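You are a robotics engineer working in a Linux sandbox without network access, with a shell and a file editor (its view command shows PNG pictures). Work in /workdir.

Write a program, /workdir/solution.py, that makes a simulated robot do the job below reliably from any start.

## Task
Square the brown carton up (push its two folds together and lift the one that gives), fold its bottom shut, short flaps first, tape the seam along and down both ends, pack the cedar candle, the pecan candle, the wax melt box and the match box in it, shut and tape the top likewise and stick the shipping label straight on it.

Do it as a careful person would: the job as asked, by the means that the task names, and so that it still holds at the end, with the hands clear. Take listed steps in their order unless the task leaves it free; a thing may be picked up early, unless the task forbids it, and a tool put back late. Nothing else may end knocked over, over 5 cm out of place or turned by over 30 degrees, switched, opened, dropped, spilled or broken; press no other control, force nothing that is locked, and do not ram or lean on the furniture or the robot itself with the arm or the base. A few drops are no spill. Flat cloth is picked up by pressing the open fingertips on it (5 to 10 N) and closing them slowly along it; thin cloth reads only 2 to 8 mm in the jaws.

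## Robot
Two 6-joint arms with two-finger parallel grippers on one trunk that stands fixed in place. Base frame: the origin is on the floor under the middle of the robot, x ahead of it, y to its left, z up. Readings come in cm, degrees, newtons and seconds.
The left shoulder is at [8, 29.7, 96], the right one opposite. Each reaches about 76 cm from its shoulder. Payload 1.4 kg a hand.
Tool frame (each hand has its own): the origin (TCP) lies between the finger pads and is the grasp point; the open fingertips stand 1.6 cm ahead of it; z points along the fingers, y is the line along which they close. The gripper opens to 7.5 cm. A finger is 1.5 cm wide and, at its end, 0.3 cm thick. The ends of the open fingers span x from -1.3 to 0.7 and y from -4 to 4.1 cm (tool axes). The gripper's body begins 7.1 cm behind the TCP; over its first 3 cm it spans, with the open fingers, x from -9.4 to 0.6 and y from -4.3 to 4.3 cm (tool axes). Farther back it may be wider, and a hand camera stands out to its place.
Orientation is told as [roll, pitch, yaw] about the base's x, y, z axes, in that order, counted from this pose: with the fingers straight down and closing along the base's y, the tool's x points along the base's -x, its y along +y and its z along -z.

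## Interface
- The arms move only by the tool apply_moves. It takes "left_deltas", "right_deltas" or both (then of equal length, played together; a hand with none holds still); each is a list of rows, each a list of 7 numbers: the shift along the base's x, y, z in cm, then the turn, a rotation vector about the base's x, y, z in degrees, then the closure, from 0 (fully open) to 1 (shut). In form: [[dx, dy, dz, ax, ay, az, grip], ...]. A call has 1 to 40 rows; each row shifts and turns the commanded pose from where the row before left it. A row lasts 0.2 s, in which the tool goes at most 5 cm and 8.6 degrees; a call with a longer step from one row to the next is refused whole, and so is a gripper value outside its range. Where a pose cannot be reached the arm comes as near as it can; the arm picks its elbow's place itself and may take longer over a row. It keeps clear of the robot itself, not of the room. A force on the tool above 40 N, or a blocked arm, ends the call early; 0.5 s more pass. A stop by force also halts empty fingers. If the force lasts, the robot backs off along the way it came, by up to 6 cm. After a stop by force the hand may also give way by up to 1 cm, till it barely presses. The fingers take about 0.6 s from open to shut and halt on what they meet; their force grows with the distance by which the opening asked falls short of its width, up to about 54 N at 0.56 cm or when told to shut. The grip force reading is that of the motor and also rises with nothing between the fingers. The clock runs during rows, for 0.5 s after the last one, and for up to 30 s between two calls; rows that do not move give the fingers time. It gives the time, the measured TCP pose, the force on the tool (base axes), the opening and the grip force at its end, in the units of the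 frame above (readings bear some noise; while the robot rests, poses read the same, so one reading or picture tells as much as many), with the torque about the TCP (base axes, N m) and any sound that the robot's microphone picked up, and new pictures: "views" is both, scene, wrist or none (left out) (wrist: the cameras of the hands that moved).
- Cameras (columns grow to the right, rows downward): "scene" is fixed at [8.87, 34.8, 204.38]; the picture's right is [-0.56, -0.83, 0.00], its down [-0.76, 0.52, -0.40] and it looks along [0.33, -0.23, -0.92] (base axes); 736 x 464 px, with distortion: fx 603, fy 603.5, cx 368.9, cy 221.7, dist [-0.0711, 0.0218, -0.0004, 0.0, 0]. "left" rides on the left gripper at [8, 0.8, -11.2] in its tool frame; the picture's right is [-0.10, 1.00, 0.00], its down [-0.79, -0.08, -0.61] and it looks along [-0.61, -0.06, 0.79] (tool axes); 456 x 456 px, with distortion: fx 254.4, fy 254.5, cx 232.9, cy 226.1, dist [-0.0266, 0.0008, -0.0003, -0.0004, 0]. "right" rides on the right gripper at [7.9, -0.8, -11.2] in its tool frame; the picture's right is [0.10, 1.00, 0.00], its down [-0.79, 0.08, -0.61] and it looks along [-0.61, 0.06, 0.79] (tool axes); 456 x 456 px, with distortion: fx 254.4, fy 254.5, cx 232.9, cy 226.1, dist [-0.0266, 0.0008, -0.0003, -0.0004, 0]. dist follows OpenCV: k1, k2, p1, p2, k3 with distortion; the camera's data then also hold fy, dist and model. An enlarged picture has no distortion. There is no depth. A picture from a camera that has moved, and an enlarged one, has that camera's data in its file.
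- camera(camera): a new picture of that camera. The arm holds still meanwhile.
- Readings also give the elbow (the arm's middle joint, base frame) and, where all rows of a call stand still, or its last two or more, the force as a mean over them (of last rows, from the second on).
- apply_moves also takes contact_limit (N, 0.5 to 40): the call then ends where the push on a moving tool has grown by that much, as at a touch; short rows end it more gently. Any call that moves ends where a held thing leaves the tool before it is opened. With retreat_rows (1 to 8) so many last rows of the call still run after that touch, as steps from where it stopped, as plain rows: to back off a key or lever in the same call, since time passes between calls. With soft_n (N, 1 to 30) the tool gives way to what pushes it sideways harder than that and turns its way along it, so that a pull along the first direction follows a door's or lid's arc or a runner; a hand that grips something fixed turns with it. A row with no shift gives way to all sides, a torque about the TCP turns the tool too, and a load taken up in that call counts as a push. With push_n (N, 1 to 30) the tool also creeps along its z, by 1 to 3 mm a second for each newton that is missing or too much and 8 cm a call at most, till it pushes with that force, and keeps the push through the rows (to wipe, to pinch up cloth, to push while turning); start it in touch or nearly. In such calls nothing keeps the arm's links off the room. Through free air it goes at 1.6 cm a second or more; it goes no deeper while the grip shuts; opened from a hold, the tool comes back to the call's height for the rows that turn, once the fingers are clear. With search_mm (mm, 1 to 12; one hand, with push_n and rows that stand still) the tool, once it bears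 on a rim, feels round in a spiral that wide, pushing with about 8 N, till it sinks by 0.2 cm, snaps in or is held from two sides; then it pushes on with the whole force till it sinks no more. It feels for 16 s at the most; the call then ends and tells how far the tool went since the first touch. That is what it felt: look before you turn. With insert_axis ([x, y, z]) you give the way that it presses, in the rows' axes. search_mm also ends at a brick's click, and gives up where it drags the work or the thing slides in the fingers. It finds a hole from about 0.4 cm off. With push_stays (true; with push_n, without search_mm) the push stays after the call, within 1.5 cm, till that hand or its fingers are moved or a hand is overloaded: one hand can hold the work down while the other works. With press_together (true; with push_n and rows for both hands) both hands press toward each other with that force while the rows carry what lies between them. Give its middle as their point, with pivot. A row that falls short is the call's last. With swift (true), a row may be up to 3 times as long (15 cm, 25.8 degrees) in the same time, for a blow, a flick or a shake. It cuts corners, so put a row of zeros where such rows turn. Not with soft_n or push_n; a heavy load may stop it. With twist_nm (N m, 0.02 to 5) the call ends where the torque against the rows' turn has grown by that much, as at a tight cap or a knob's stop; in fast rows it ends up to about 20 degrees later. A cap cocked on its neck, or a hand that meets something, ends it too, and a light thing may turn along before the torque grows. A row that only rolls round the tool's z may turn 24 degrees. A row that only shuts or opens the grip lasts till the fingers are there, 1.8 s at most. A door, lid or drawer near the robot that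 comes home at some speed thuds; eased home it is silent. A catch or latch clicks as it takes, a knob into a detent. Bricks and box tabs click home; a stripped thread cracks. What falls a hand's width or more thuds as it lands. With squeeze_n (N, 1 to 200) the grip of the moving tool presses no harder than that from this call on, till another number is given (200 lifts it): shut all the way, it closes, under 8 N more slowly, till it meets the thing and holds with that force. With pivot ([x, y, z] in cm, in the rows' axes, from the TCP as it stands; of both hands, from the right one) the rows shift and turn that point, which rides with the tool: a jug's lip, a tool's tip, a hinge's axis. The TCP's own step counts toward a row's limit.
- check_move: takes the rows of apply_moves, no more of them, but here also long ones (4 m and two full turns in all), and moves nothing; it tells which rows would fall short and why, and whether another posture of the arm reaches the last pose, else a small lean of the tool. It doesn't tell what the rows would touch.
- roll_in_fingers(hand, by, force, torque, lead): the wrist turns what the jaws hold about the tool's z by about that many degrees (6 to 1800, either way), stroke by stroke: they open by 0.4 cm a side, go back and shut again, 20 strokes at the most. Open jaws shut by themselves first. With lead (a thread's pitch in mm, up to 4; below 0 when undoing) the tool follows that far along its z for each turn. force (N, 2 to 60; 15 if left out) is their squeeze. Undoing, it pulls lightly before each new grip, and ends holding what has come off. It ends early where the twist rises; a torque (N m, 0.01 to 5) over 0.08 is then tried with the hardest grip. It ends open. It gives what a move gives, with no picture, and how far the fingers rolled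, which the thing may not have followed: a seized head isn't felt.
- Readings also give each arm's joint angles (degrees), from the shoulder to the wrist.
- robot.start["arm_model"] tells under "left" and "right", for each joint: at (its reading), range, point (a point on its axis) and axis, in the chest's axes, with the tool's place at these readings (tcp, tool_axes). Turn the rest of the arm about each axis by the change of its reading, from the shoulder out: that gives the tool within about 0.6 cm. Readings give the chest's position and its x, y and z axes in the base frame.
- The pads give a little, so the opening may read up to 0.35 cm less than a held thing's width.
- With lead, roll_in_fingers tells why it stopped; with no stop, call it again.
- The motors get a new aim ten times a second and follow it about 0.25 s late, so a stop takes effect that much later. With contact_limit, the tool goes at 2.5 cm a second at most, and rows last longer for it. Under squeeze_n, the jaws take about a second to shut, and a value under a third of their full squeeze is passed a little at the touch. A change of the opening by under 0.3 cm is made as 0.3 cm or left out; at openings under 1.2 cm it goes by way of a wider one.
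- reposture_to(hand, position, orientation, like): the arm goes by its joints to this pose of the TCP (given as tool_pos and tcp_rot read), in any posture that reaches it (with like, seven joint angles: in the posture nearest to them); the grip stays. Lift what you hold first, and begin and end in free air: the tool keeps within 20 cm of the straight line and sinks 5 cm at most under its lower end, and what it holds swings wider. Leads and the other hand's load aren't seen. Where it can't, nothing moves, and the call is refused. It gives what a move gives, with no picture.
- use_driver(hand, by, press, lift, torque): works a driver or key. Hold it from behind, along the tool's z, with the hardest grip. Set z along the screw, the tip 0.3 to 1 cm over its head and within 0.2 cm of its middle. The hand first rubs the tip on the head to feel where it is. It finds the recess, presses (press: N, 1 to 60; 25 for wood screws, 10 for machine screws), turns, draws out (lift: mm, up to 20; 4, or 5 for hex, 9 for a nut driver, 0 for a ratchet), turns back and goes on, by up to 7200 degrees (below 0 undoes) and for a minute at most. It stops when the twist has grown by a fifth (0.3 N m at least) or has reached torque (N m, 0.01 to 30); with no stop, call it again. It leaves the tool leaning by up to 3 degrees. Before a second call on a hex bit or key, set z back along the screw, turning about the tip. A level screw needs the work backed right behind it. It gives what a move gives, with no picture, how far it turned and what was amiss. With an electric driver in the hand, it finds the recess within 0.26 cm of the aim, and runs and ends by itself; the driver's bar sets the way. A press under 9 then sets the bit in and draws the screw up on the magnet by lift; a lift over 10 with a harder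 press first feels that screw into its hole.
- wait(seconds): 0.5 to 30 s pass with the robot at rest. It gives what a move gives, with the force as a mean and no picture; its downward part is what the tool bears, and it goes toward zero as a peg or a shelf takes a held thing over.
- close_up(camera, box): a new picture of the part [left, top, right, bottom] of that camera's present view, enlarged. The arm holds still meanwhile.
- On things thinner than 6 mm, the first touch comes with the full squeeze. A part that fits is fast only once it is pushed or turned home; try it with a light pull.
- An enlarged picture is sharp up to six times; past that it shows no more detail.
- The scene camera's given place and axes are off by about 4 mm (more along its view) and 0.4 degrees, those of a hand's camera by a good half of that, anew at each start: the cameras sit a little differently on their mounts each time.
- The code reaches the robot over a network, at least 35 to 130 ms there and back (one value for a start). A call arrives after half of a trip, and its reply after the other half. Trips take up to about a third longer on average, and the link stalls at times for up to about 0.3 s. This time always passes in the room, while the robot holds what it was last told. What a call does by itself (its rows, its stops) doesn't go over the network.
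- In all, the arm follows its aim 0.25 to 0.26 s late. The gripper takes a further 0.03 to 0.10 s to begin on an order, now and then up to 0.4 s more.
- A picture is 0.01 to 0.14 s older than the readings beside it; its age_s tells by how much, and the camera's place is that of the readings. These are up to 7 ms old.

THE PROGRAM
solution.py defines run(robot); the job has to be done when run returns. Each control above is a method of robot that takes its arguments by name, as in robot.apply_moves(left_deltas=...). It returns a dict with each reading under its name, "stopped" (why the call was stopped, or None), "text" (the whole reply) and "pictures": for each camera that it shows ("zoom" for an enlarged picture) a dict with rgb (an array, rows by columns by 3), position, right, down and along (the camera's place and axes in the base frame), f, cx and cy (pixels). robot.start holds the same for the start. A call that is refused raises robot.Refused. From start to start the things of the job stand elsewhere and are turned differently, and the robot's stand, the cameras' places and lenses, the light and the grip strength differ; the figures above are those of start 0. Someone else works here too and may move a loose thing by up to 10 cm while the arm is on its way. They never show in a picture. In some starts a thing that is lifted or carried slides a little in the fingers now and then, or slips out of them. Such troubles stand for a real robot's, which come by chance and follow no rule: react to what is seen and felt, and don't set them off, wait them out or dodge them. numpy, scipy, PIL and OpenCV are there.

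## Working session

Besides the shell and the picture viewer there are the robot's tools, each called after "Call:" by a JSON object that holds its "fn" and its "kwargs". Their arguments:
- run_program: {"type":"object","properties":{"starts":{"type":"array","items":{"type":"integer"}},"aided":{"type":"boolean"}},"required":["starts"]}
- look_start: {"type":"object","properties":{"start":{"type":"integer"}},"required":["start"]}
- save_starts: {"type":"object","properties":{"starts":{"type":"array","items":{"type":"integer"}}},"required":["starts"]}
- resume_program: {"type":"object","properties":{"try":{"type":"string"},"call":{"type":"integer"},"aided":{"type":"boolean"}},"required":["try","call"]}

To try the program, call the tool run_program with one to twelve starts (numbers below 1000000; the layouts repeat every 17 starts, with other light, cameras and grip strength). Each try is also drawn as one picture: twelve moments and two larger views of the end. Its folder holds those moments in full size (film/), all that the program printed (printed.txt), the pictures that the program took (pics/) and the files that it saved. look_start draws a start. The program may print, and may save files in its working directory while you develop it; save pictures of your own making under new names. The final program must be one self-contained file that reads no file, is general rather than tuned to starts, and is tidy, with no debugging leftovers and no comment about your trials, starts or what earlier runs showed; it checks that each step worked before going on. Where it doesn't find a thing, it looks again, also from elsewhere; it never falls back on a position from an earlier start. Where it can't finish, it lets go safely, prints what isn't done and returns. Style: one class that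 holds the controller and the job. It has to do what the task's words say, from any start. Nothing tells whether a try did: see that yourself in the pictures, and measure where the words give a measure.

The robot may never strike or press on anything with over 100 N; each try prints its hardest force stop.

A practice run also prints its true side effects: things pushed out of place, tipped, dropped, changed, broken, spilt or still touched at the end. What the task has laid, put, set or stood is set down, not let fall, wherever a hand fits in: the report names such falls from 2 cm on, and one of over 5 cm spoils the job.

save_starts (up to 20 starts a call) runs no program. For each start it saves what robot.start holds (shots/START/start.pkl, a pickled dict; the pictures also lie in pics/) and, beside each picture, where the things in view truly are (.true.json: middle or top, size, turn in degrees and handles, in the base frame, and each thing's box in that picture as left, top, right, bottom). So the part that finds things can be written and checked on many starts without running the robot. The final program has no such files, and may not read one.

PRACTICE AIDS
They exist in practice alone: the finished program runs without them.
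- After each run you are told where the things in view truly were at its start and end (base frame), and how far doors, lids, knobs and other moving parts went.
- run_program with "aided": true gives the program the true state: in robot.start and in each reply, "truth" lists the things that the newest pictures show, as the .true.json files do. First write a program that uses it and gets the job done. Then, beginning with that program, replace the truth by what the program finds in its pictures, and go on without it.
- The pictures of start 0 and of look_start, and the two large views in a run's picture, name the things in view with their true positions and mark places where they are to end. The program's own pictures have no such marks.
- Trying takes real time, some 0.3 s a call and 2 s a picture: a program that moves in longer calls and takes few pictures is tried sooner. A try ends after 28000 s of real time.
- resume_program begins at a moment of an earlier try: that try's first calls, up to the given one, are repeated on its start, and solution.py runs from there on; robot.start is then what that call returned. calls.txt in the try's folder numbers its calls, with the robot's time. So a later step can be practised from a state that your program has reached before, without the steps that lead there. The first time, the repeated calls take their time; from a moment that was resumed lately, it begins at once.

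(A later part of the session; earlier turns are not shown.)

Call:
{"fn": "run_program", "kwargs": {"starts": [204,206,207,208,209,210,211,212,214,215,217,218], "aided": true}}

```text
start 204: the program ran to its end; ended at 2192 s after 1113 calls; force stops 4, the hardest at 44 N; side effects: none; picture: runs/101_start204/film.png
truly, at the start (base frame, cm): brown carton middle [46.5, 7.2, 76.2], turned -90.0 degrees; cedar candle middle [57.5, 34.5, 78.3], turned -90.0 degrees; brown carton inside top [42.0, 7.2, 83.6], turned -90.0 degrees; pecan candle middle [49.7, 25.5, 78.3], turned -90.0 degrees; wax melt box middle [57.7, 25.5, 77.8], turned -90.0 degrees; match box middle [49.5, 34.6, 77.5], turned -90.0 degrees; shipping label middle [50.9, -29.5, 83.5], turned -90.0 degrees; brown carton back bottom flap middle [37.7, -7.3, 77.1], turned to 0.0 degrees (shut 90.0, open 0.0); brown carton front bottom flap middle [37.7, 7.2, 76.2], turned to 0.0 degrees (shut 90.0, open 0.0); brown carton left bottom flap middle [38.1, 10.5, 76.8], turned to 0.0 degrees (shut 90.0, open 0.0); brown carton back wall middle [46.5, -7.3, 77.1], turned to 178.0 degrees (shut 90.0, open 0.0); brown carton left wall middle [46.5, 10.5, 76.8], turned to 2.0 degrees (shut 90.0, open 0.0); teal t-shirt middle [44.1, 68.9, 79.1], its own corners (two of the hem, then the upper outer ends) [[40.9, 67.8, 76.9], [43.5, 67.1, 76.1], [49.9, 60.3, 76.1], [41.4, 78.9, 76.2]], the middle of its top edge [48.5, 70.6, 76.2], 21% lying open; brown carton back top flap middle [55.3, -7.3, 77.1], turned to 0.0 degrees (shut 90.0, open 0.0); red tape gun middle [50.0, 48.5, 78.9], turned 0.0 degrees; brown carton front top flap middle [55.3, 7.2, 76.2], turned to 0.0 degrees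 (shut 90.0, open 0.0)
truly, at the end (base frame, cm): brown carton middle [50.3, -7.8, 81.2], turned -132.0 degrees; shipping label middle [42.7, -0.9, 86.5], turned -42.0 degrees; brown carton right wall middle [37.5, -10.8, 81.2], turned to 89.5 degrees (shut 90.0, open 0.0); red tape gun middle [48.7, 48.3, 78.9], turned 0.0 degrees; label feeder middle [53.7, -29.5, 79.7], turned -90.0 degrees; brown carton right top flap middle [40.0, -8.0, 85.9], turned to 89.9 degrees (shut 90.0, open 0.0); order tray middle [54.1, 29.9, 76.6], turned -88.0 degrees; brown carton front top flap middle [47.5, -5.3, 86.3], turned to 90.2 degrees (shut 90.0, open 0.0); brown carton back top flap middle [41.9, -0.4, 86.3], turned to 90.3 degrees (shut 90.0, open 0.0); brown carton back wall middle [39.1, 2.1, 81.2], turned to 90.5 degrees (shut 90.0, open 0.0)
truly, parts that move: brown carton back bottom flap turns from 90 (shut) to 0 (open) degrees: 0 at the start, -2.3 to 90.4 on the way, 90 at the end; brown carton front bottom flap turns from 90 (shut) to 0 (open) degrees: 0 at the start, 0 to 90.4 on the way, 90 at the end; brown carton left bottom flap turns from 90 (shut) to 0 (open) degrees: 0 at the start, -1.6 to 165.6 on the way, 89.7 at the end; brown carton back wall turns from 90 (shut) to 0 (open) degrees: 178 at the start, 45 to 178 on the way, 90.5 at the end; brown carton left wall turns from 90 (shut) to 0 (open) degrees: 2 at the start, 2 to 135 on the way, 89.5 at the end; brown carton back top flap turns from 90 (shut) to 0 (open) degrees: 0 at the start, -1 to 90.4 on the way, 90.3 at the end; brown carton front top flap turns from 90 (shut) to 0 (open) degrees: 0 at the start, -2.8 to 90.4 on the way, 90.2 at the end; brown carton left top flap turns from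 90 (shut) to 0 (open) degrees: 0 at the start, -0.5 to 161.5 on the way, 89.9 at the end
s1=31/56 s2=40/75 #91:force on the tool passed its l #92:force on the tool passed its l #292:force on the tool passed its l #293:force on the tool passed its l [#323 Run the carton does not open] s3=454/864 s4=561/1086 s5=663/1293 s6=757/1454 s7=814/1554 s8=852/1628 s9=878/1676 s10=954/1838 s11=1042/2026 s12=1057/2056 s13=1087/2106 s14=1113/2192 real 2770

start 206: the program ran to its end; ended at 1665 s after 834 calls; force stops 0; side effects: none; picture: runs/101_start206/film.png
truly, at the start (base frame, cm): brown carton middle [52.1, 3.2, 76.2], turned -102.0 degrees; cedar candle middle [63.1, 30.2, 78.3], turned -89.0 degrees; brown carton inside top [47.7, 4.1, 83.6], turned -102.0 degrees; pecan candle middle [55.4, 21.1, 78.3], turned -89.0 degrees; wax melt box middle [63.4, 21.2, 77.8], turned -89.0 degrees; match box middle [55.1, 30.2, 77.5], turned -89.0 degrees; shipping label middle [54.4, -29.1, 83.5], turned -95.0 degrees; brown carton back bottom flap middle [40.6, -9.3, 77.1], turned to 0.0 degrees (shut 90.0, open 0.0); brown carton back wall middle [49.2, -11.0, 77.1], turned to 178.0 degrees (shut 90.0, open 0.0); brown carton front bottom flap middle [43.5, 4.9, 76.2], turned to 0.0 degrees (shut 90.0, open 0.0); brown carton left bottom flap middle [44.5, 8.0, 76.8], turned to 0.0 degrees (shut 90.0, open 0.0); brown carton back top flap middle [57.7, -12.8, 77.1], turned to 0.0 degrees (shut 90.0, open 0.0); brown carton left wall middle [52.7, 6.4, 76.8], turned to 2.0 degrees (shut 90.0, open 0.0); teal t-shirt middle [49.1, 63.9, 79.1], its own corners (two of the hem, then the upper outer ends) [[45.9, 62.8, 76.9], [48.5, 62.2, 76.1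], [54.9, 55.3, 76.1], [46.4, 73.9, 76.2]], the middle of its top edge [53.4, 65.6, 76.2], 21% lying open; label feeder middle [57.0, -29.3, 79.7], turned -95.0 degrees; red tape gun middle [53.8, 44.3, 78.9], turned 1.0 degrees
truly, at the end (base frame, cm): brown carton middle [48.9, -9.0, 81.2], turned -144.0 degrees; shipping label middle [43.3, -1.2, 86.5], turned -54.0 degrees; brown carton right wall middle [35.9, -9.4, 81.2], turned to 89.3 degrees (shut 90.0, open 0.0); brown carton right top flap middle [38.8, -7.2, 85.9], turned to 90.0 degrees (shut 90.0, open 0.0); label feeder middle [57.0, -29.3, 79.7], turned -95.0 degrees; brown carton front top flap middle [46.7, -6.0, 86.3], turned to 90.3 degrees (shut 90.0, open 0.0); teal t-shirt middle [49.1, 63.9, 79.1], its own corners (two of the hem, then the upper outer ends) [[45.9, 62.8, 76.9], [48.5, 62.2, 76.1], [54.9, 55.3, 76.1], [46.4, 73.9, 76.2]], the middle of its top edge [53.4, 65.6, 76.2], 21% lying open; brown carton back top flap middle [42.2, -0.1, 86.3], turned to 90.3 degrees (shut 90.0, open 0.0); red tape gun middle [52.3, 44.3, 78.9], turned 1.0 degrees
truly, parts that move: brown carton back bottom flap turns from 90 (shut) to 0 (open) degrees: 0 at the start, 0 to 90.4 on the way, 90 at the end; brown carton back wall turns from 90 (shut) to 0 (open) degrees: 178 at the start, 45 to 178 on the way, 90.7 at the end; brown carton front bottom flap turns from 90 (shut) to 0 (open) degrees: 0 at the start, 0 to 90.4 on the way, 90 at the end; brown carton left bottom flap turns from 90 (shut) to 0 (open) degrees: 0 at the start, -0.6 to 172 on the way, 89.7 at the end; brown carton back top flap turns from 90 (shut) to 0 (open) degrees: 0 at the start, -0.4 to 90.5 on the way, 90.3 at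 the end; brown carton left wall turns from 90 (shut) to 0 (open) degrees: 2 at the start, 2 to 135 on the way, 89.3 at the end; brown carton front top flap turns from 90 (shut) to 0 (open) degrees: 0 at the start, -2.1 to 90.5 on the way, 90.3 at the end; brown carton left top flap turns from 90 (shut) to 0 (open) degrees: 0 at the start, -1 to 161.5 on the way, 90 at the end
s1=31/53 s2=40/67 s3=86/162 s4=198/401 s5=322/654 s6=435/839 s7=507/964 s8=547/1038 s9=569/1084 s10=668/1290 s11=766/1495 s12=781/1526 s13=810/1578 s14=834/1664 real 2205

start 207: the program ran to its end; ended at 1543 s after 763 calls; force stops 0; side effects: none; picture: runs/101_start207/film.png
truly, at the start (base frame, cm): brown carton middle [47.4, 10.7, 76.2], turned -95.0 degrees; cedar candle middle [62.6, 40.3, 78.3], turned -90.0 degrees; brown carton inside top [42.9, 11.1, 83.6], turned -95.0 degrees; pecan candle middle [54.7, 31.4, 78.3], turned -90.0 degrees; wax melt box middle [62.7, 31.3, 77.8], turned -90.0 degrees; match box middle [54.6, 40.5, 77.5], turned -90.0 degrees; shipping label middle [53.7, -23.6, 83.5], turned -103.0 degrees; brown carton back bottom flap middle [37.3, -3.0, 77.1], turned to 0.0 degrees (shut 90.0, open 0.0); brown carton back wall middle [46.1, -3.8, 77.1], turned to 178.0 degrees (shut 90.0, open 0.0); brown carton front bottom flap middle [38.6, 11.4, 76.2], turned to 0.0 degrees (shut 90.0, open 0.0); brown carton left bottom flap middle [39.3, 14.7, 76.8], turned to 0.0 degrees (shut 90.0, open 0.0); brown carton left wall middle [47.6, 13.9, 76.8], turned to 2.0 degrees (shut 90.0, open 0.0); brown carton back top flap middle [54.8, -4.5, 77.1], turned to 0.0 degrees (shut 90.0, open 0.0); brown carton front top flap middle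 [56.1, 9.9, 76.2], turned to 0.0 degrees (shut 90.0, open 0.0); brown carton left top flap middle [56.0, 13.2, 76.8], turned to 0.0 degrees (shut 90.0, open 0.0); label feeder middle [56.2, -24.1, 79.7], turned -103.0 degrees
truly, at the end (base frame, cm): brown carton middle [48.7, -7.6, 81.2], turned -146.0 degrees; shipping label middle [42.8, 0.9, 86.5], turned -56.0 degrees; brown carton right wall middle [35.6, -7.4, 81.2], turned to 88.6 degrees (shut 90.0, open 0.0); brown carton right top flap middle [38.6, -5.3, 85.8], turned to 91.0 degrees (shut 90.0, open 0.0); label feeder middle [56.2, -24.1, 79.7], turned -103.0 degrees; order tray middle [58.6, 35.9, 76.6], turned -90.0 degrees; brown carton back wall middle [40.2, 4.6, 81.2], turned to 91.4 degrees (shut 90.0, open 0.0); brown carton front top flap middle [46.7, -4.5, 86.3], turned to 90.2 degrees (shut 90.0, open 0.0); brown carton back top flap middle [42.3, 1.5, 86.3], turned to 90.2 degrees (shut 90.0, open 0.0); red tape gun middle [56.1, 55.2, 78.9], turned -5.0 degrees; brown carton left top flap middle [50.3, 2.3, 85.9], turned to 89.9 degrees (shut 90.0, open 0.0)
truly, parts that move: brown carton back bottom flap turns from 90 (shut) to 0 (open) degrees: 0 at the start, 0 to 90.4 on the way, 90 at the end; brown carton back wall turns from 90 (shut) to 0 (open) degrees: 178 at the start, 45 to 178 on the way, 91.4 at the end; brown carton front bottom flap turns from 90 (shut) to 0 (open) degrees: 0 at the start, 0 to 90.4 on the way, 90 at the end; brown carton left bottom flap turns from 90 (shut) to 0 (open) degrees: 0 at the start, -0.3 to 172 on the way, 89.7 at the end; brown carton left wall turns from 90 (shut) to 0 (open) degrees: 2 at the start, 2 to 135 on the way, 88.6 at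 the end; brown carton back top flap turns from 90 (shut) to 0 (open) degrees: 0 at the start, -0.6 to 90.4 on the way, 90.2 at the end; brown carton front top flap turns from 90 (shut) to 0 (open) degrees: 0 at the start, -2.1 to 90.4 on the way, 90.2 at the end; brown carton left top flap turns from 90 (shut) to 0 (open) degrees: 0 at the start, -1.2 to 161.9 on the way, 89.9 at the end
s1=31/56 s2=40/68 s3=69/131 s4=177/365 s5=292/607 s6=385/763 s7=428/836 s8=472/914 s9=495/960 s10=587/1161 s11=677/1356 #683:held thing left the tool; the  [#683 Run the tape gun slipped out of the fingers] s12=705/1406 s13=736/1459 s14=763/1543 real 2222

start 208: the program ran to its end; ended at 1541 s after 735 calls; force stops 0; side effects: none; picture: runs/101_start208/film.png
truly, at the start (base frame, cm): brown carton middle [49.1, 11.3, 76.2], turned -99.0 degrees; cedar candle middle [57.5, 39.5, 78.3], turned -90.0 degrees; brown carton inside top [44.7, 12.0, 83.6], turned -99.0 degrees; pecan candle middle [49.7, 30.5, 78.3], turned -90.0 degrees; wax melt box middle [57.7, 30.5, 77.8], turned -90.0 degrees; match box middle [49.5, 39.6, 77.5], turned -90.0 degrees; shipping label middle [48.6, -24.2, 83.5], turned -85.0 degrees; brown carton back bottom flap middle [38.1, -1.6, 77.1], turned to 0.0 degrees (shut 90.0, open 0.0); brown carton back wall middle [46.7, -3.0, 77.1], turned to 178.0 degrees (shut 90.0, open 0.0); brown carton front bottom flap middle [40.4, 12.7, 76.2], turned to 0.0 degrees (shut 90.0, open 0.0); brown carton left bottom flap middle [41.3, 15.8, 76.8], turned to 0.0 degrees (shut 90.0, open 0.0); brown carton left wall middle [49.6, 14.5, 76.8], turned to 2.0 degrees (shut 90.0, open 0.0); brown carton back top flap middle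 [55.4, -4.4, 77.1], turned to 0.0 degrees (shut 90.0, open 0.0); red tape gun middle [47.0, 54.2, 78.9], turned 1.0 degrees; label feeder middle [51.2, -24.0, 79.7], turned -85.0 degrees; teal t-shirt middle [44.1, 73.9, 79.1], its own corners (two of the hem, then the upper outer ends) [[40.9, 72.8, 76.9], [43.5, 72.1, 76.1], [49.9, 65.3, 76.1], [41.4, 83.9, 76.2]], the middle of its top edge [48.5, 75.6, 76.2], 21% lying open
truly, at the end (base frame, cm): brown carton middle [48.9, -7.9, 81.2], turned -142.0 degrees; shipping label middle [42.5, -0.1, 86.5], turned -51.0 degrees; label feeder middle [51.2, -24.0, 79.7], turned -85.0 degrees; brown carton right wall middle [35.9, -8.7, 81.2], turned to 89.8 degrees (shut 90.0, open 0.0); brown carton right top flap middle [38.8, -6.4, 85.9], turned to 90.0 degrees (shut 90.0, open 0.0); red tape gun middle [46.5, 53.5, 78.9], turned 1.0 degrees; brown carton front top flap middle [46.7, -5.0, 86.3], turned to 90.3 degrees (shut 90.0, open 0.0); brown carton back top flap middle [42.0, 0.8, 86.3], turned to 90.3 degrees (shut 90.0, open 0.0); blunt pencil middle [57.5, -60.1, 76.4], turned -91.0 degrees
truly, parts that move: brown carton back bottom flap turns from 90 (shut) to 0 (open) degrees: 0 at the start, -1.4 to 90.7 on the way, 90 at the end; brown carton back wall turns from 90 (shut) to 0 (open) degrees: 178 at the start, 45 to 178 on the way, 90.2 at the end; brown carton front bottom flap turns from 90 (shut) to 0 (open) degrees: 0 at the start, 0 to 90.7 on the way, 90 at the end; brown carton left bottom flap turns from 90 (shut) to 0 (open) degrees: 0 at the start, -0.6 to 171.1 on the way, 89.7 at the end; brown carton left wall turns from 90 (shut) to 0 (open) degrees: 2 at the start, 2 to 135 on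 the way, 89.8 at the end; brown carton back top flap turns from 90 (shut) to 0 (open) degrees: 0 at the start, -1.5 to 90.5 on the way, 90.3 at the end; brown carton front top flap turns from 90 (shut) to 0 (open) degrees: 0 at the start, -1.9 to 90.5 on the way, 90.3 at the end; brown carton left top flap turns from 90 (shut) to 0 (open) degrees: 0 at the start, -0.5 to 161.4 on the way, 90 at the end
s1=31/61 s2=40/76 s3=76/152 s4=188/402 s5=295/625 s6=372/757 s7=412/835 s8=452/912 s9=475/961 s10=569/1163 s11=665/1368 s12=680/1400 s13=709/1453 s14=735/1540 real 2096

start 209: the program ran to its end; ended at 1489 s after 738 calls; force stops 0; side effects: none; picture: runs/101_start209/film.png
truly, at the start (base frame, cm): brown carton middle [46.2, 3.0, 76.2], turned -92.0 degrees; cedar candle middle [62.0, 29.4, 78.3], turned -91.0 degrees; brown carton inside top [41.7, 3.2, 83.6], turned -92.0 degrees; pecan candle middle [54.0, 20.5, 78.3], turned -91.0 degrees; wax melt box middle [62.0, 20.4, 77.8], turned -91.0 degrees; match box middle [54.0, 29.6, 77.5], turned -91.0 degrees; shipping label middle [49.3, -35.9, 83.5], turned -118.0 degrees; brown carton back bottom flap middle [36.8, -11.1, 77.1], turned to 0.0 degrees (shut 90.0, open 0.0); brown carton front bottom flap middle [37.5, 3.4, 76.2], turned to 0.0 degrees (shut 90.0, open 0.0); brown carton left bottom flap middle [38.0, 6.6, 76.8], turned to 0.0 degrees (shut 90.0, open 0.0); brown carton back wall middle [45.6, -11.5, 77.1], turned to 178.0 degrees (shut 90.0, open 0.0); teal t-shirt middle [49.1, 63.9, 79.1], its own corners (two of the hem, then the upper outer ends) [[45.9, 62.8, 76.9], [48.5, 62.1, 76.1], [54.9, 55.3, 76.1], [46.4, 73.9, 76.2]], the middle of its top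 edge [53.5, 65.6, 76.2], 21% lying open; brown carton left wall middle [46.3, 6.3, 76.8], turned to 2.0 degrees (shut 90.0, open 0.0); red tape gun middle [53.2, 45.5, 78.9], turned -4.0 degrees; brown carton back top flap middle [54.3, -11.8, 77.1], turned to 0.0 degrees (shut 90.0, open 0.0); brown carton front top flap middle [55.0, 2.6, 76.2], turned to 0.0 degrees (shut 90.0, open 0.0)
truly, at the end (base frame, cm): brown carton middle [48.4, -7.9, 81.2], turned -146.0 degrees; shipping label middle [42.4, 0.3, 86.5], turned -54.0 degrees; label feeder middle [51.6, -37.1, 79.7], turned -118.0 degrees; red tape gun middle [51.8, 45.3, 78.9], turned -3.0 degrees; brown carton right wall middle [35.2, -7.9, 81.2], turned to 88.5 degrees (shut 90.0, open 0.0); brown carton right top flap middle [38.2, -5.7, 85.9], turned to 89.9 degrees (shut 90.0, open 0.0); teal t-shirt middle [49.1, 63.9, 79.1], its own corners (two of the hem, then the upper outer ends) [[45.9, 62.8, 76.9], [48.5, 62.1, 76.1], [54.9, 55.3, 76.1], [46.4, 73.9, 76.2]], the middle of its top edge [53.5, 65.6, 76.2], 21% lying open; brown carton back wall middle [39.6, 4.2, 81.2], turned to 91.5 degrees (shut 90.0, open 0.0); brown carton front top flap middle [46.3, -4.8, 86.3], turned to 90.2 degrees (shut 90.0, open 0.0); order tray middle [57.9, 25.0, 76.6], turned -91.0 degrees; brown carton back top flap middle [41.7, 1.2, 86.3], turned to 90.3 degrees (shut 90.0, open 0.0)
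truly, parts that move: brown carton back bottom flap turns from 90 (shut) to 0 (open) degrees: 0 at the start, 0 to 90.4 on the way, 90 at the end; brown carton front bottom flap turns from 90 (shut) to 0 (open) degrees: 0 at the start, 0 to 90.4 on the way, 90 at the end; brown carton left bottom flap turns from 90 (shut) to 0 (open) degrees: 0 at the start, 0 to 172 on the way, 89.7 at the end; brown carton back wall turns from 90 (shut) to 0 (open) degrees: 178 at the start, 45 to 178 on the way, 91.5 at the end; brown carton left wall turns from 90 (shut) to 0 (open) degrees: 2 at the start, 2 to 135 on the way, 88.5 at the end; brown carton back top flap turns from 90 (shut) to 0 (open) degrees: 0 at the start, -0.4 to 90.4 on the way, 90.3 at the end; brown carton front top flap turns from 90 (shut) to 0 (open) degrees: 0 at the start, -4 to 90.4 on the way, 90.2 at the end; brown carton left top flap turns from 90 (shut) to 0 (open) degrees: 0 at the start, -3 to 161.7 on the way, 89.9 at the end
s1=31/55 s2=40/71 s3=70/133 s4=178/374 s5=280/587 #330:the left forearm s6=376/746 s7=418/820 s8=461/892 s9=485/940 s10=577/1133 s11=664/1314 s12=680/1344 s13=712/1402 s14=738/1488 real 2075

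start 210: the program ran to its end; ended at 1598 s after 784 calls; force stops 0; side effects: none; picture: runs/101_start210/film.png
truly, at the start (base frame, cm): brown carton middle [37.3, 6.3, 76.2], turned -87.0 degrees; cedar candle middle [50.2, 34.3, 78.3], turned -91.0 degrees; brown carton inside top [32.9, 6.0, 83.6], turned -87.0 degrees; pecan candle middle [42.3, 25.4, 78.3], turned -91.0 degrees; wax melt box middle [50.3, 25.3, 77.8], turned -91.0 degrees; match box middle [42.2, 34.5, 77.5], turned -91.0 degrees; shipping label middle [45.6, -27.3, 83.5], turned -60.0 degrees; brown carton back bottom flap middle [29.4, -8.7, 77.1], turned to 0.0 degrees (shut 90.0, open 0.0); brown carton front bottom flap middle [28.6, 5.8, 76.2], turned to 0.0 degrees (shut 90.0, open 0.0); brown carton left bottom flap middle [28.8, 9.1, 76.8], turned to 0.0 degrees (shut 90.0, open 0.0); brown carton back wall middle [38.1, -8.2, 77.1], turned to 178.0 degrees (shut 90.0, open 0.0); brown carton left wall middle [37.2, 9.5, 76.8], turned to 2.0 degrees (shut 90.0, open 0.0); order tray middle [46.2, 29.8, 76.6], turned -91.0 degrees; brown carton back top flap middle [46.9, -7.7, 77.1], turned to 0.0 degrees (shut 90.0, open 0.0); brown carton left top flap middle [45.5, 10.0, 76.8], turned to 0.0 degrees (shut 90.0, open 0.0); brown carton front top flap middle [46.1, 6.7, 76.2], turned to 0.0 degrees (shut 90.0, open 0.0)
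truly, at the end (base frame, cm): brown carton middle [48.7, -6.5, 81.2], turned -145.0 degrees; shipping label middle [43.0, 1.7, 86.5], turned -55.0 degrees; order tray middle [46.1, 29.9, 76.6], turned -91.0 degrees; red tape gun middle [43.4, 50.4, 78.9], turned -3.0 degrees; label feeder middle [47.9, -26.0, 79.7], turned -60.0 degrees; brown carton right wall middle [35.8, -6.5, 81.2], turned to 91.1 degrees (shut 90.0, open 0.0); brown carton right top flap middle [38.8, -4.5, 85.9], turned to 89.9 degrees (shut 90.0, open 0.0); brown carton back wall middle [40.4, 5.8, 81.2], turned to 88.9 degrees (shut 90.0, open 0.0); brown carton back top flap middle [42.5, 2.8, 86.3], turned to 90.2 degrees (shut 90.0, open 0.0); teal t-shirt middle [39.1, 68.9, 79.1], its own corners (two of the hem, then the upper outer ends) [[35.9, 67.8, 76.9], [38.5, 67.1, 76.1], [44.9, 60.3, 76.1], [36.4, 78.9, 76.2]], the middle of its top edge [43.5, 70.6, 76.2], 21% lying open; brown carton front top flap middle [46.6, -3.5, 86.3], turned to 90.2 degrees (shut 90.0, open 0.0); brown carton left top flap middle [50.2, 3.7, 85.9], turned to 89.9 degrees (shut 90.0, open 0.0); blunt pencil middle [52.5, -65.1, 76.4], turned -91.0 degrees
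truly, parts that move: brown carton back bottom flap turns from 90 (shut) to 0 (open) degrees: 0 at the start, -0.9 to 90.4 on the way, 90 at the end; brown carton front bottom flap turns from 90 (shut) to 0 (open) degrees: 0 at the start, 0 to 90.3 on the way, 90 at the end; brown carton left bottom flap turns from 90 (shut) to 0 (open) degrees: 0 at the start, 0 to 167.6 on the way, 89.7 at the end; brown carton back wall turns from 90 (shut) to 0 (open) degrees: 178 at the start, 45 to 178 on the way, 88.9 at the end; brown carton left wall turns from 90 (shut) to 0 (open) degrees: 2 at the start, 2 to 135 on the way, 91.1 at the end; brown carton back top flap turns from 90 (shut) to 0 (open) degrees: 0 at the start, -0.8 to 90.4 on the way, 90.2 at the end; brown carton left top flap turns from 90 (shut) to 0 (open) degrees: 0 at the start, 0 to 161.5 on the way, 89.9 at the end; brown carton front top flap turns from 90 (shut) to 0 (open) degrees: 0 at the start, -2.4 to 90.4 on the way, 90.2 at the end
s1=31/58 s2=40/70 s3=86/157 s4=201/399 s5=307/615 #310:arm can't take that pose from  s6=399/772 s7=439/846 s8=503/989 s9=526/1034 s10=622/1233 s11=714/1433 s12=730/1463 s13=757/1511 s14=784/1596 real 2182

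start 211: the program ran to its end; ended at 1513 s after 772 calls; force stops 0; side effects: none; picture: runs/101_start211/film.png
truly, at the start (base frame, cm): brown carton middle [38.0, 6.0, 76.2], turned -72.0 degrees; cedar candle middle [52.5, 34.5, 78.3], turned -90.0 degrees; brown carton inside top [33.8, 4.7, 83.6], turned -72.0 degrees; pecan candle middle [44.7, 25.5, 78.3], turned -90.0 degrees; wax melt box middle [52.7, 25.5, 77.8], turned -90.0 degrees; match box middle [44.5, 34.6, 77.5], turned -90.0 degrees; shipping label middle [40.5, -33.5, 83.5], turned -77.0 degrees; brown carton back bottom flap middle [34.2, -10.4, 77.1], turned to 0.0 degrees (shut 90.0, open 0.0); brown carton front bottom flap middle [29.7, 3.3, 76.2], turned to 0.0 degrees (shut 90.0, open 0.0); brown carton left bottom flap middle [29.1, 6.6, 76.8], turned to 0.0 degrees (shut 90.0, open 0.0); brown carton back wall middle [42.5, -7.8, 77.1], turned to 178.0 degrees (shut 90.0, open 0.0); brown carton left wall middle [37.0, 9.1, 76.8], turned to 2.0 degrees (shut 90.0, open 0.0); teal t-shirt middle [39.1, 68.9, 79.1], its own corners (two of the hem, then the upper outer ends) [[35.9, 67.8, 76.9], [38.5, 67.1, 76.1], [44.9, 60.3, 76.1], [36.4, 78.9, 76.2]], the middle of its top edge [43.5, 70.6, 76.2], 21% lying open; brown carton back top flap middle [50.8, -5.1, 77.1], turned to 0.0 degrees (shut 90.0, open 0.0); red tape gun middle [46.4, 47.5, 78.9], turned 0.0 degrees; brown carton front top flap middle [46.4, 8.7, 76.2], turned to 0.0 degrees (shut 90.0, open 0.0)
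truly, at the end (base frame, cm): brown carton middle [49.0, -7.3, 81.2], turned -136.0 degrees; shipping label middle [41.9, -0.1, 86.5], turned -46.0 degrees; label feeder middle [43.0, -32.9, 79.7], turned -77.0 degrees; red tape gun middle [44.6, 46.8, 78.9], turned -1.0 degrees; order tray middle [48.5, 30.0, 76.6], turned -90.0 degrees; brown carton right wall middle [36.1, -9.3, 81.2], turned to 90.1 degrees (shut 90.0, open 0.0); brown carton right top flap middle [38.8, -6.8, 85.9], turned to 90.0 degrees (shut 90.0, open 0.0); teal t-shirt middle [39.1, 68.9, 79.1], its own corners (two of the hem, then the upper outer ends) [[35.9, 67.8, 76.9], [38.5, 67.1, 76.1], [44.9, 60.3, 76.1], [36.4, 78.9, 76.2]], the middle of its top edge [43.5, 70.6, 76.2], 21% lying open; brown carton front top flap middle [46.4, -4.6, 86.3], turned to 90.3 degrees (shut 90.0, open 0.0); brown carton back wall middle [38.7, 3.5, 81.2], turned to 89.9 degrees (shut 90.0, open 0.0); brown carton back top flap middle [41.3, 0.8, 86.3], turned to 90.3 degrees (shut 90.0, open 0.0); brown carton left top flap middle [48.9, 2.9, 85.9], turned to 90.0 degrees (shut 90.0, open 0.0); blunt pencil middle [52.5, -65.1, 76.4], turned -91.0 degrees
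truly, parts that move: brown carton back bottom flap turns from 90 (shut) to 0 (open) degrees: 0 at the start, -0.6 to 90.5 on the way, 90 at the end; brown carton front bottom flap turns from 90 (shut) to 0 (open) degrees: 0 at the start, 0 to 90.5 on the way, 90 at the end; brown carton left bottom flap turns from 90 (shut) to 0 (open) degrees: 0 at the start, 0 to 172 on the way, 89.7 at the end; brown carton back wall turns from 90 (shut) to 0 (open) degrees: 178 at the start, 45 to 178 on the way, 89.9 at the end; brown carton left wall turns from 90 (shut) to 0 (open) degrees: 2 at the start, 2 to 135 on the way, 90.1 at the end; brown carton back top flap turns from 90 (shut) to 0 (open) degrees: 0 at the start, -1.2 to 90.5 on the way, 90.3 at the end; brown carton front top flap turns from 90 (shut) to 0 (open) degrees: 0 at the start, -1.8 to 90.5 on the way, 90.3 at the end; brown carton left top flap turns from 90 (shut) to 0 (open) degrees: 0 at the start, -0.2 to 161.4 on the way, 90 at the end
s1=31/55 s2=40/71 s3=71/136 s4=179/364 s5=295/597 s6=393/756 #402:t 4 at its end (1 is at the sh s7=438/831 s8=497/932 s9=522/976 s10=614/1168 s11=701/1354 s12=716/1382 s13=743/1427 s14=772/1512 real 2052

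start 212: the program ran to its end; ended at 1663 s after 837 calls; force stops 0; side effects: none; picture: runs/101_start212/film.png
truly, at the start (base frame, cm): brown carton middle [39.0, -0.2, 76.2], turned -97.0 degrees; cedar candle middle [31.1, 27.8, 78.3], turned -11.0 degrees; brown carton inside top [34.6, 0.3, 83.6], turned -97.0 degrees; pecan candle middle [38.5, 18.4, 78.3], turned -11.0 degrees; wax melt box middle [40.0, 26.3, 77.8], turned -11.0 degrees; match box middle [29.5, 19.9, 77.5], turned -11.0 degrees; shipping label middle [34.3, -35.1, 83.5], turned -109.0 degrees; brown carton back bottom flap middle [28.6, -13.5, 77.1], turned to 0.0 degrees (shut 90.0, open 0.0); brown carton back wall middle [37.2, -14.6, 77.1], turned to 178.0 degrees (shut 90.0, open 0.0); brown carton front bottom flap middle [30.3, 0.9, 76.2], turned to 0.0 degrees (shut 90.0, open 0.0); brown carton left bottom flap middle [31.1, 4.1, 76.8], turned to 0.0 degrees (shut 90.0, open 0.0); brown carton back top flap middle [45.9, -15.7, 77.1], turned to 0.0 degrees (shut 90.0, open 0.0); brown carton left wall middle [39.4, 3.0, 76.8], turned to 2.0 degrees (shut 90.0, open 0.0); order tray middle [34.8, 23.0, 76.6], turned -11.0 degrees; brown carton front top flap middle [47.7, -1.3, 76.2], turned to 0.0 degrees (shut 90.0, open 0.0); brown carton left top flap middle [47.7, 2.0, 76.8], turned to 0.0 degrees (shut 90.0, open 0.0)
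truly, at the end (base frame, cm): brown carton middle [45.1, -9.1, 81.2], turned -145.0 degrees; shipping label middle [39.2, -1.0, 86.5], turned -54.0 degrees; label feeder middle [36.7, -36.0, 79.7], turned -109.0 degrees; red tape gun middle [39.5, 41.9, 78.9], turned 1.0 degrees; order tray middle [34.6, 22.8, 76.6], turned -11.0 degrees; brown carton right wall middle [32.1, -9.0, 81.2], turned to 90.0 degrees (shut 90.0, open 0.0); brown carton right top flap middle [35.1, -7.0, 85.9], turned to 89.9 degrees (shut 90.0, open 0.0); brown carton front top flap middle [43.0, -6.1, 86.3], turned to 90.2 degrees (shut 90.0, open 0.0); brown carton back wall middle [36.6, 3.2, 81.2], turned to 90.0 degrees (shut 90.0, open 0.0); brown carton back top flap middle [38.7, 0.1, 86.3], turned to 90.2 degrees (shut 90.0, open 0.0); folded booklet middle [56.0, 53.0, 76.1], turned 5.0 degrees; brown carton left top flap middle [46.6, 1.0, 85.9], turned to 89.9 degrees (shut 90.0, open 0.0); rubber stamp middle [65.0, -37.0, 79.9], turned -90.0 degrees; brown carton left wall middle [49.6, 3.1, 81.2], turned to 90.0 degrees (shut 90.0, open 0.0)
truly, parts that move: brown carton back bottom flap turns from 90 (shut) to 0 (open) degrees: 0 at the start, -0.2 to 90.4 on the way, 90 at the end; brown carton back wall turns from 90 (shut) to 0 (open) degrees: 178 at the start, 45 to 178 on the way, 90 at the end; brown carton front bottom flap turns from 90 (shut) to 0 (open) degrees: 0 at the start, 0 to 90.4 on the way, 90 at the end; brown carton left bottom flap turns from 90 (shut) to 0 (open) degrees: 0 at the start, -0.5 to 165.4 on the way, 89.7 at the end; brown carton back top flap turns from 90 (shut) to 0 (open) degrees: 0 at the start, -0.6 to 90.4 on the way, 90.2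 at the end; brown carton left wall turns from 90 (shut) to 0 (open) degrees: 2 at the start, 2 to 135 on the way, 90 at the end; brown carton front top flap turns from 90 (shut) to 0 (open) degrees: 0 at the start, -2.3 to 90.4 on the way, 90.2 at the end; brown carton left top flap turns from 90 (shut) to 0 (open) degrees: 0 at the start, 0 to 157.3 on the way, 89.9 at the end
s1=31/53 s2=40/65 s3=77/140 s4=181/379 #189:held thing left the tool; the  [#189 Run the tape gun slipped out of the fingers] s5=312/636 #367:the left forearm s6=410/803 #447:arm can't take that pose from  s7=452/878 s8=496/951 s9=520/998 s10=632/1229 s11=764/1496 s12=780/1528 s13=810/1578 s14=837/1662 real 2321

start 214: the program ran to its end; ended at 1627 s after 830 calls; force stops 0; side effects: none; picture: runs/101_start214/film.png
truly, at the start (base frame, cm): brown carton middle [48.9, 3.6, 76.2], turned -86.0 degrees; cedar candle middle [59.3, 21.6, 78.3], turned 171.0 degrees; brown carton inside top [44.4, 3.2, 83.6], turned -86.0 degrees; pecan candle middle [51.6, 30.6, 78.3], turned 171.0 degrees; wax melt box middle [50.4, 22.7, 77.8], turned 171.0 degrees; match box middle [60.7, 29.5, 77.5], turned 171.0 degrees; shipping label middle [50.9, -29.9, 83.5], turned -87.0 degrees; brown carton back bottom flap middle [41.2, -11.5, 77.1], turned to 0.0 degrees (shut 90.0, open 0.0); brown carton front bottom flap middle [40.1, 2.9, 76.2], turned to 0.0 degrees (shut 90.0, open 0.0); brown carton right bottom flap middle [41.8, -14.7, 76.4], turned to -0.0 degrees (shut 90.0, open 0.0); brown carton left bottom flap middle [40.3, 6.2, 76.8], turned to 0.0 degrees (shut 90.0, open 0.0); brown carton back wall middle [49.9, -10.9, 77.1], turned to 178.0 degrees (shut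 90.0, open 0.0); brown carton left wall middle [48.6, 6.8, 76.8], turned to 2.0 degrees (shut 90.0, open 0.0); brown carton back top flap middle [58.6, -10.3, 77.1], turned to 0.0 degrees (shut 90.0, open 0.0); teal t-shirt middle [49.1, 68.9, 79.1], its own corners (two of the hem, then the upper outer ends) [[45.9, 67.8, 76.9], [48.5, 67.2, 76.1], [54.9, 60.3, 76.1], [46.4, 78.9, 76.2]], the middle of its top edge [53.4, 70.6, 76.2], 21% lying open; brown carton front top flap middle [57.6, 4.2, 76.2], turned to 0.0 degrees (shut 90.0, open 0.0)
truly, at the end (base frame, cm): brown carton middle [48.6, -6.0, 81.2], turned -145.0 degrees; shipping label middle [42.5, 2.0, 86.5], turned -55.0 degrees; label feeder middle [53.5, -29.8, 79.7], turned -87.0 degrees; red tape gun middle [53.2, 45.4, 78.9], turned 7.0 degrees; brown carton right wall middle [35.5, -6.0, 81.2], turned to 89.6 degrees (shut 90.0, open 0.0); order tray middle [54.9, 26.2, 76.6], turned 172.0 degrees; brown carton back wall middle [40.0, 6.1, 81.2], turned to 90.4 degrees (shut 90.0, open 0.0); brown carton right top flap middle [38.5, -3.9, 85.9], turned to 90.2 degrees (shut 90.0, open 0.0); brown carton back top flap middle [42.1, 3.1, 86.3], turned to 90.3 degrees (shut 90.0, open 0.0); brown carton front top flap middle [46.5, -3.0, 86.3], turned to 90.3 degrees (shut 90.0, open 0.0); brown carton left top flap middle [50.0, 4.1, 85.9], turned to 90.2 degrees (shut 90.0, open 0.0); brown carton right bottom flap middle [38.5, -3.9, 76.5], turned to 89.7 degrees (shut 90.0, open 0.0); teal t-shirt middle [49.1, 68.9, 79.1], its own corners (two of the hem, then the upper outer ends) [[45.9, 67.8, 76.9], [48.5, 67.2, 76.1], [54.9, 60.3, 76.1], [46.4, 78.9, 76.2]], the middle of its top edge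 [53.4, 70.6, 76.2], 21% lying open; brown carton left wall middle [53.1, 6.2, 81.2], turned to 89.6 degrees (shut 90.0, open 0.0)
truly, parts that move: brown carton back bottom flap turns from 90 (shut) to 0 (open) degrees: 0 at the start, 0 to 90.4 on the way, 90 at the end; brown carton front bottom flap turns from 90 (shut) to 0 (open) degrees: 0 at the start, 0 to 90.4 on the way, 90 at the end; brown carton right bottom flap turns from 90 (shut) to 0 (open) degrees: -0 at the start, -0 to 170.5 on the way, 89.7 at the end; brown carton left bottom flap turns from 90 (shut) to 0 (open) degrees: 0 at the start, -0.4 to 169.7 on the way, 89.7 at the end; brown carton back wall turns from 90 (shut) to 0 (open) degrees: 178 at the start, 45 to 178 on the way, 90.4 at the end; brown carton left wall turns from 90 (shut) to 0 (open) degrees: 2 at the start, 2 to 135 on the way, 89.6 at the end; brown carton back top flap turns from 90 (shut) to 0 (open) degrees: 0 at the start, -0.5 to 90.5 on the way, 90.3 at the end; brown carton front top flap turns from 90 (shut) to 0 (open) degrees: 0 at the start, -2.1 to 90.5 on the way, 90.3 at the end
s1=31/50 s2=40/63 s3=81/143 s4=190/375 s5=306/612 s6=413/788 #433:thud #433:held thing left the tool; the  [#433 Run the wax melt box slipped out of the fingers] s7=483/909 s8=528/985 s9=552/1031 s10=676/1284 s11=764/1470 s12=779/1498 s13=805/1544 s14=830/1626 real 2203

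start 215: the program ran to its end; ended at 1608 s after 775 calls; force stops 0; side effects: none; picture: runs/101_start215/film.png
truly, at the start (base frame, cm): brown carton middle [39.1, 0.1, 76.2], turned -81.0 degrees; cedar candle middle [52.7, 29.9, 78.3], turned -86.0 degrees; brown carton inside top [34.7, -0.6, 83.6], turned -81.0 degrees; pecan candle middle [45.5, 20.4, 78.3], turned -86.0 degrees; wax melt box middle [53.5, 20.9, 77.8], turned -86.0 degrees; match box middle [44.7, 29.5, 77.5], turned -86.0 degrees; shipping label middle [41.3, -33.6, 83.5], turned -62.0 degrees; brown carton front bottom flap middle [30.4, -1.2, 76.2], turned to 0.0 degrees (shut 90.0, open 0.0); brown carton left bottom flap middle [30.3, 2.1, 76.8], turned to 0.0 degrees (shut 90.0, open 0.0); brown carton back bottom flap middle [32.6, -15.5, 77.1], turned to 0.0 degrees (shut 90.0, open 0.0); brown carton left wall middle [38.6, 3.3, 76.8], turned to 2.0 degrees (shut 90.0, open 0.0); brown carton back wall middle [41.3, -14.2, 77.1], turned to 178.0 degrees (shut 90.0, open 0.0); teal t-shirt middle [39.1, 63.9, 79.1], its own corners (two of the hem, then the upper outer ends) [[35.9, 62.8, 76.9], [38.5, 62.2, 76.1], [44.9, 55.3, 76.1], [36.4, 73.9, 76.2]], the middle of its top edge [43.4, 65.6, 76.2], 21% lying open; brown carton left top flap middle [46.9, 4.6, 76.8], turned to 0.0 degrees (shut 90.0, open 0.0); brown carton front top flap middle [47.7, 1.5, 76.2], turned to 0.0 degrees (shut 90.0, open 0.0); red tape gun middle [45.7, 43.5, 78.9], turned 0.0 degrees
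truly, at the end (base frame, cm): brown carton middle [46.7, -6.9, 81.2], turned -146.0 degrees; shipping label middle [40.7, 1.2, 86.5], turned -55.0 degrees; label feeder middle [43.6, -32.4, 79.7], turned -62.0 degrees; red tape gun middle [44.5, 43.8, 78.9], turned 1.0 degrees; order tray middle [49.0, 25.1, 76.6], turned -86.0 degrees; teal t-shirt middle [39.1, 63.9, 79.1], its own corners (two of the hem, then the upper outer ends) [[35.9, 62.8, 76.9], [38.5, 62.2, 76.1], [44.9, 55.3, 76.1], [36.4, 73.9, 76.2]], the middle of its top edge [43.4, 65.6, 76.2], 21% lying open; brown carton right wall middle [33.5, -6.8, 81.2], turned to 88.7 degrees (shut 90.0, open 0.0); brown carton right top flap middle [36.6, -4.7, 85.9], turned to 89.9 degrees (shut 90.0, open 0.0); brown carton back wall middle [38.1, 5.3, 81.2], turned to 91.3 degrees (shut 90.0, open 0.0); brown carton front top flap middle [44.6, -3.8, 86.3], turned to 90.2 degrees (shut 90.0, open 0.0); brown carton back top flap middle [40.2, 2.2, 86.3], turned to 90.2 degrees (shut 90.0, open 0.0); brown carton left top flap middle [48.2, 3.1, 85.9], turned to 89.9 degrees (shut 90.0, open 0.0)
truly, parts that move: brown carton front bottom flap turns from 90 (shut) to 0 (open) degrees: 0 at the start, 0 to 90.4 on the way, 90 at the end; brown carton left bottom flap turns from 90 (shut) to 0 (open) degrees: 0 at the start, -0.2 to 172 on the way, 89.7 at the end; brown carton back bottom flap turns from 90 (shut) to 0 (open) degrees: 0 at the start, -0.8 to 90.4 on the way, 90 at the end; brown carton left wall turns from 90 (shut) to 0 (open) degrees: 2 at the start, 2 to 135 on the way, 88.7 at the end; brown carton back wall turns from 90 (shut) to 0 (open) degrees: 178 at the start, 45 to 178 on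 the way, 91.3 at the end; brown carton left top flap turns from 90 (shut) to 0 (open) degrees: 0 at the start, -4.1 to 161.5 on the way, 89.9 at the end; brown carton front top flap turns from 90 (shut) to 0 (open) degrees: 0 at the start, -1.7 to 90.4 on the way, 90.2 at the end; brown carton back top flap turns from 90 (shut) to 0 (open) degrees: 0 at the start, -0.9 to 90.4 on the way, 90.2 at the end
s1=31/60 s2=40/74 s3=82/159 s4=191/400 s5=307/648 s6=383/786 s7=438/893 s8=479/969 s9=502/1016 s10=599/1217 s11=705/1443 s12=720/1472 s13=748/1520 s14=775/1607 real 2197

start 217: the program ran to its end; ended at 1458 s after 719 calls; force stops 0; side effects: none; picture: runs/101_start217/film.png
truly, at the start (base frame, cm): brown carton middle [38.5, 8.9, 76.2], turned -81.0 degrees; cedar candle middle [49.5, 41.8, 78.3], turned -82.0 degrees; brown carton inside top [34.1, 8.2, 83.6], turned -81.0 degrees; pecan candle middle [43.0, 31.8, 78.3], turned -82.0 degrees; wax melt box middle [51.0, 32.9, 77.8], turned -82.0 degrees; match box middle [41.6, 40.8, 77.5], turned -82.0 degrees; shipping label middle [44.9, -26.5, 83.5], turned -75.0 degrees; order tray middle [46.2, 36.8, 76.6], turned -82.0 degrees; label feeder middle [47.4, -25.9, 79.7], turned -75.0 degrees; red tape gun middle [44.7, 55.5, 78.9], turned -1.0 degrees; brown carton left wall middle [38.1, 12.1, 76.8], turned to 2.0 degrees (shut 90.0, open 0.0); brown carton left bottom flap middle [29.8, 10.8, 76.8], turned to 0.0 degrees (shut 90.0, open 0.0); brown carton left top flap middle [46.3, 13.4, 76.8], turned to 0.0 degrees (shut 90.0, open 0.0); brown carton right bottom flap middle [33.0, -10.0, 76.4], turned to -0.0 degrees (shut 90.0, open 0.0); brown carton back bottom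 flap middle [32.1, -6.8, 77.1], turned to 0.0 degrees (shut 90.0, open 0.0); brown carton front bottom flap middle [29.9, 7.5, 76.2], turned to 0.0 degrees (shut 90.0, open 0.0)
truly, at the end (base frame, cm): brown carton middle [45.2, -6.2, 81.2], turned -152.0 degrees; shipping label middle [40.3, 2.6, 86.5], turned -63.0 degrees; order tray middle [46.2, 36.8, 76.6], turned -82.0 degrees; label feeder middle [47.7, -25.8, 79.7], turned -75.0 degrees; red tape gun middle [43.2, 55.1, 78.9], turned -1.0 degrees; brown carton back wall middle [38.2, 6.9, 81.2], turned to 90.6 degrees (shut 90.0, open 0.0); brown carton back top flap middle [39.9, 3.6, 86.3], turned to 90.2 degrees (shut 90.0, open 0.0); brown carton right wall middle [32.2, -4.6, 81.2], turned to 89.4 degrees (shut 90.0, open 0.0); brown carton right top flap middle [35.5, -2.9, 85.9], turned to 89.9 degrees (shut 90.0, open 0.0); brown carton front top flap middle [43.5, -3.0, 86.3], turned to 90.2 degrees (shut 90.0, open 0.0); blunt pencil middle [52.5, -60.1, 76.4], turned -91.0 degrees; brown carton left top flap middle [47.9, 3.5, 85.9], turned to 89.9 degrees (shut 90.0, open 0.0); blunt pencil middle [54.7, -60.1, 76.4], turned -90.0 degrees; brown carton right bottom flap middle [35.5, -2.9, 76.5], turned to 89.7 degrees (shut 90.0, open 0.0); teal t-shirt middle [39.0, 74.0, 79.0], its own corners (two of the hem, then the upper outer ends) [[35.9, 72.8, 76.8], [38.5, 72.1, 76.1], [45.0, 65.3, 76.1], [36.4, 83.9, 76.2]], the middle of its top edge [43.5, 75.6, 76.2], 21% lying open; brown carton left wall middle [51.1, 5.3, 81.2], turned to 89.4 degrees (shut 90.0, open 0.0)
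truly, parts that move: brown carton left wall turns from 90 (shut) to 0 (open) degrees: 2 at the start, 2 to 135 on the way, 89.4 at the end; brown carton left bottom flap turns from 90 (shut) to 0 (open) degrees: 0 at the start, 0 to 172 on the way, 89.7 at the end; brown carton left top flap turns from 90 (shut) to 0 (open) degrees: 0 at the start, -2.4 to 161.5 on the way, 89.9 at the end; brown carton right bottom flap turns from 90 (shut) to 0 (open) degrees: -0 at the start, -0 to 172 on the way, 89.7 at the end; brown carton back bottom flap turns from 90 (shut) to 0 (open) degrees: 0 at the start, -0.9 to 90.6 on the way, 90 at the end; brown carton front bottom flap turns from 90 (shut) to 0 (open) degrees: 0 at the start, 0 to 90.5 on the way, 90 at the end; brown carton right wall turns from 90 (shut) to 0 (open) degrees: 2 at the start, 2 to 135 on the way, 89.4 at the end; brown carton back wall turns from 90 (shut) to 0 (open) degrees: 178 at the start, 45 to 178 on the way, 90.6 at the end
s1=31/55 s2=40/73 s3=82/153 s4=189/387 s5=292/592 s6=367/719 s7=406/791 s8=444/864 s9=465/908 s10=558/1106 s11=652/1298 s12=667/1327 s13=696/1377 s14=719/1457 real 2153

start 218: the program ran to its end; ended at 1621 s after 813 calls; force stops 0; side effects: none; picture: runs/101_start218/film.png
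truly, at the start (base frame, cm): brown carton middle [37.9, 0.7, 76.2], turned -86.0 degrees; cedar candle middle [30.2, 20.3, 78.3], turned 82.0 degrees; brown carton inside top [33.5, 0.4, 83.6], turned -86.0 degrees; pecan candle middle [39.2, 28.1, 78.3], turned 82.0 degrees; wax melt box middle [31.3, 29.2, 77.8], turned 82.0 degrees; match box middle [38.1, 19.1, 77.5], turned 82.0 degrees; shipping label middle [34.1, -33.3, 83.5], turned -94.0 degrees; order tray middle [34.8, 24.2, 76.6], turned 82.0 degrees; brown carton front bottom flap middle [29.2, 0.1, 76.2], turned to 0.0 degrees (shut 90.0, open 0.0); brown carton back bottom flap middle [30.1, -14.3, 77.1], turned to 0.0 degrees (shut 90.0, open 0.0); brown carton left bottom flap middle [29.4, 3.4, 76.8], turned to 0.0 degrees (shut 90.0, open 0.0); brown carton left wall middle [37.7, 3.9, 76.8], turned to 2.0 degrees (shut 90.0, open 0.0); brown carton back wall middle [38.9, -13.8, 77.1], turned to 178.0 degrees (shut 90.0, open 0.0); brown carton left top flap middle [46.1, 4.5, 76.8], turned to 0.0 degrees (shut 90.0, open 0.0); red tape gun middle [38.8, 43.7, 78.9], turned 4.0 degrees; brown carton front top flap middle [46.7, 1.2, 76.2], turned to 0.0 degrees (shut 90.0, open 0.0)
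truly, at the end (base frame, cm): brown carton middle [44.3, -7.4, 81.2], turned -141.0 degrees; shipping label middle [37.8, -0.1, 86.5], turned -50.0 degrees; label feeder middle [36.8, -33.5, 79.7], turned -94.0 degrees; red tape gun middle [37.3, 43.3, 78.9], turned 5.0 degrees; order tray middle [34.6, 24.6, 76.6], turned 82.0 degrees; teal t-shirt middle [34.1, 63.9, 79.0], its own corners (two of the hem, then the upper outer ends) [[30.9, 62.8, 76.9], [33.5, 62.2, 76.1], [39.9, 55.3, 76.1], [31.4, 73.9, 76.2]], the middle of its top edge [38.4, 65.6, 76.2], 21% lying open; brown carton right wall middle [31.3, -8.3, 81.2], turned to 90.1 degrees (shut 90.0, open 0.0); brown carton right top flap middle [34.2, -6.0, 85.9], turned to 89.9 degrees (shut 90.0, open 0.0); brown carton front top flap middle [42.0, -4.5, 86.3], turned to 90.2 degrees (shut 90.0, open 0.0); brown carton back wall middle [35.0, 4.2, 81.2], turned to 89.9 degrees (shut 90.0, open 0.0); brown carton back top flap middle [37.3, 1.3, 86.3], turned to 90.2 degrees (shut 90.0, open 0.0); folded booklet middle [56.0, 53.0, 76.1], turned 5.0 degrees; brown carton left top flap middle [45.1, 2.8, 85.9], turned to 89.9 degrees (shut 90.0, open 0.0); brown carton left wall middle [48.0, 5.1, 81.2], turned to 90.1 degrees (shut 90.0, open 0.0); rubber stamp middle [65.0, -37.0, 79.9], turned -90.0 degrees
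truly, parts that move: brown carton front bottom flap turns from 90 (shut) to 0 (open) degrees: 0 at the start, 0 to 90.5 on the way, 90 at the end; brown carton back bottom flap turns from 90 (shut) to 0 (open) degrees: 0 at the start, -0.8 to 90.5 on the way, 90 at the end; brown carton left bottom flap turns from 90 (shut) to 0 (open) degrees: 0 at the start, -0.5 to 168.1 on the way, 89.7 at the end; brown carton left wall turns from 90 (shut) to 0 (open) degrees: 2 at the start, 2 to 135 on the way, 90.1 at the end; brown carton back wall turns from 90 (shut) to 0 (open) degrees: 178 at the start, 45 to 178 on the way, 89.9 at the end; brown carton left top flap turns from 90 (shut) to 0 (open) degrees: 0 at the start, -0.5 to 161.5 on the way, 89.9 at the end; brown carton front top flap turns from 90 (shut) to 0 (open) degrees: 0 at the start, -2 to 90.4 on the way, 90.2 at the end; brown carton back top flap turns from 90 (shut) to 0 (open) degrees: 0 at the start, -0.7 to 90.4 on the way, 90.2 at the end
s1=35/61 s2=44/75 s3=88/158 s4=196/390 s5=314/630 s6=409/799 s7=450/870 s8=494/947 s9=518/993 s10=614/1190 s11=739/1452 s12=754/1481 s13=787/1535 s14=813/1620 real 2325
```

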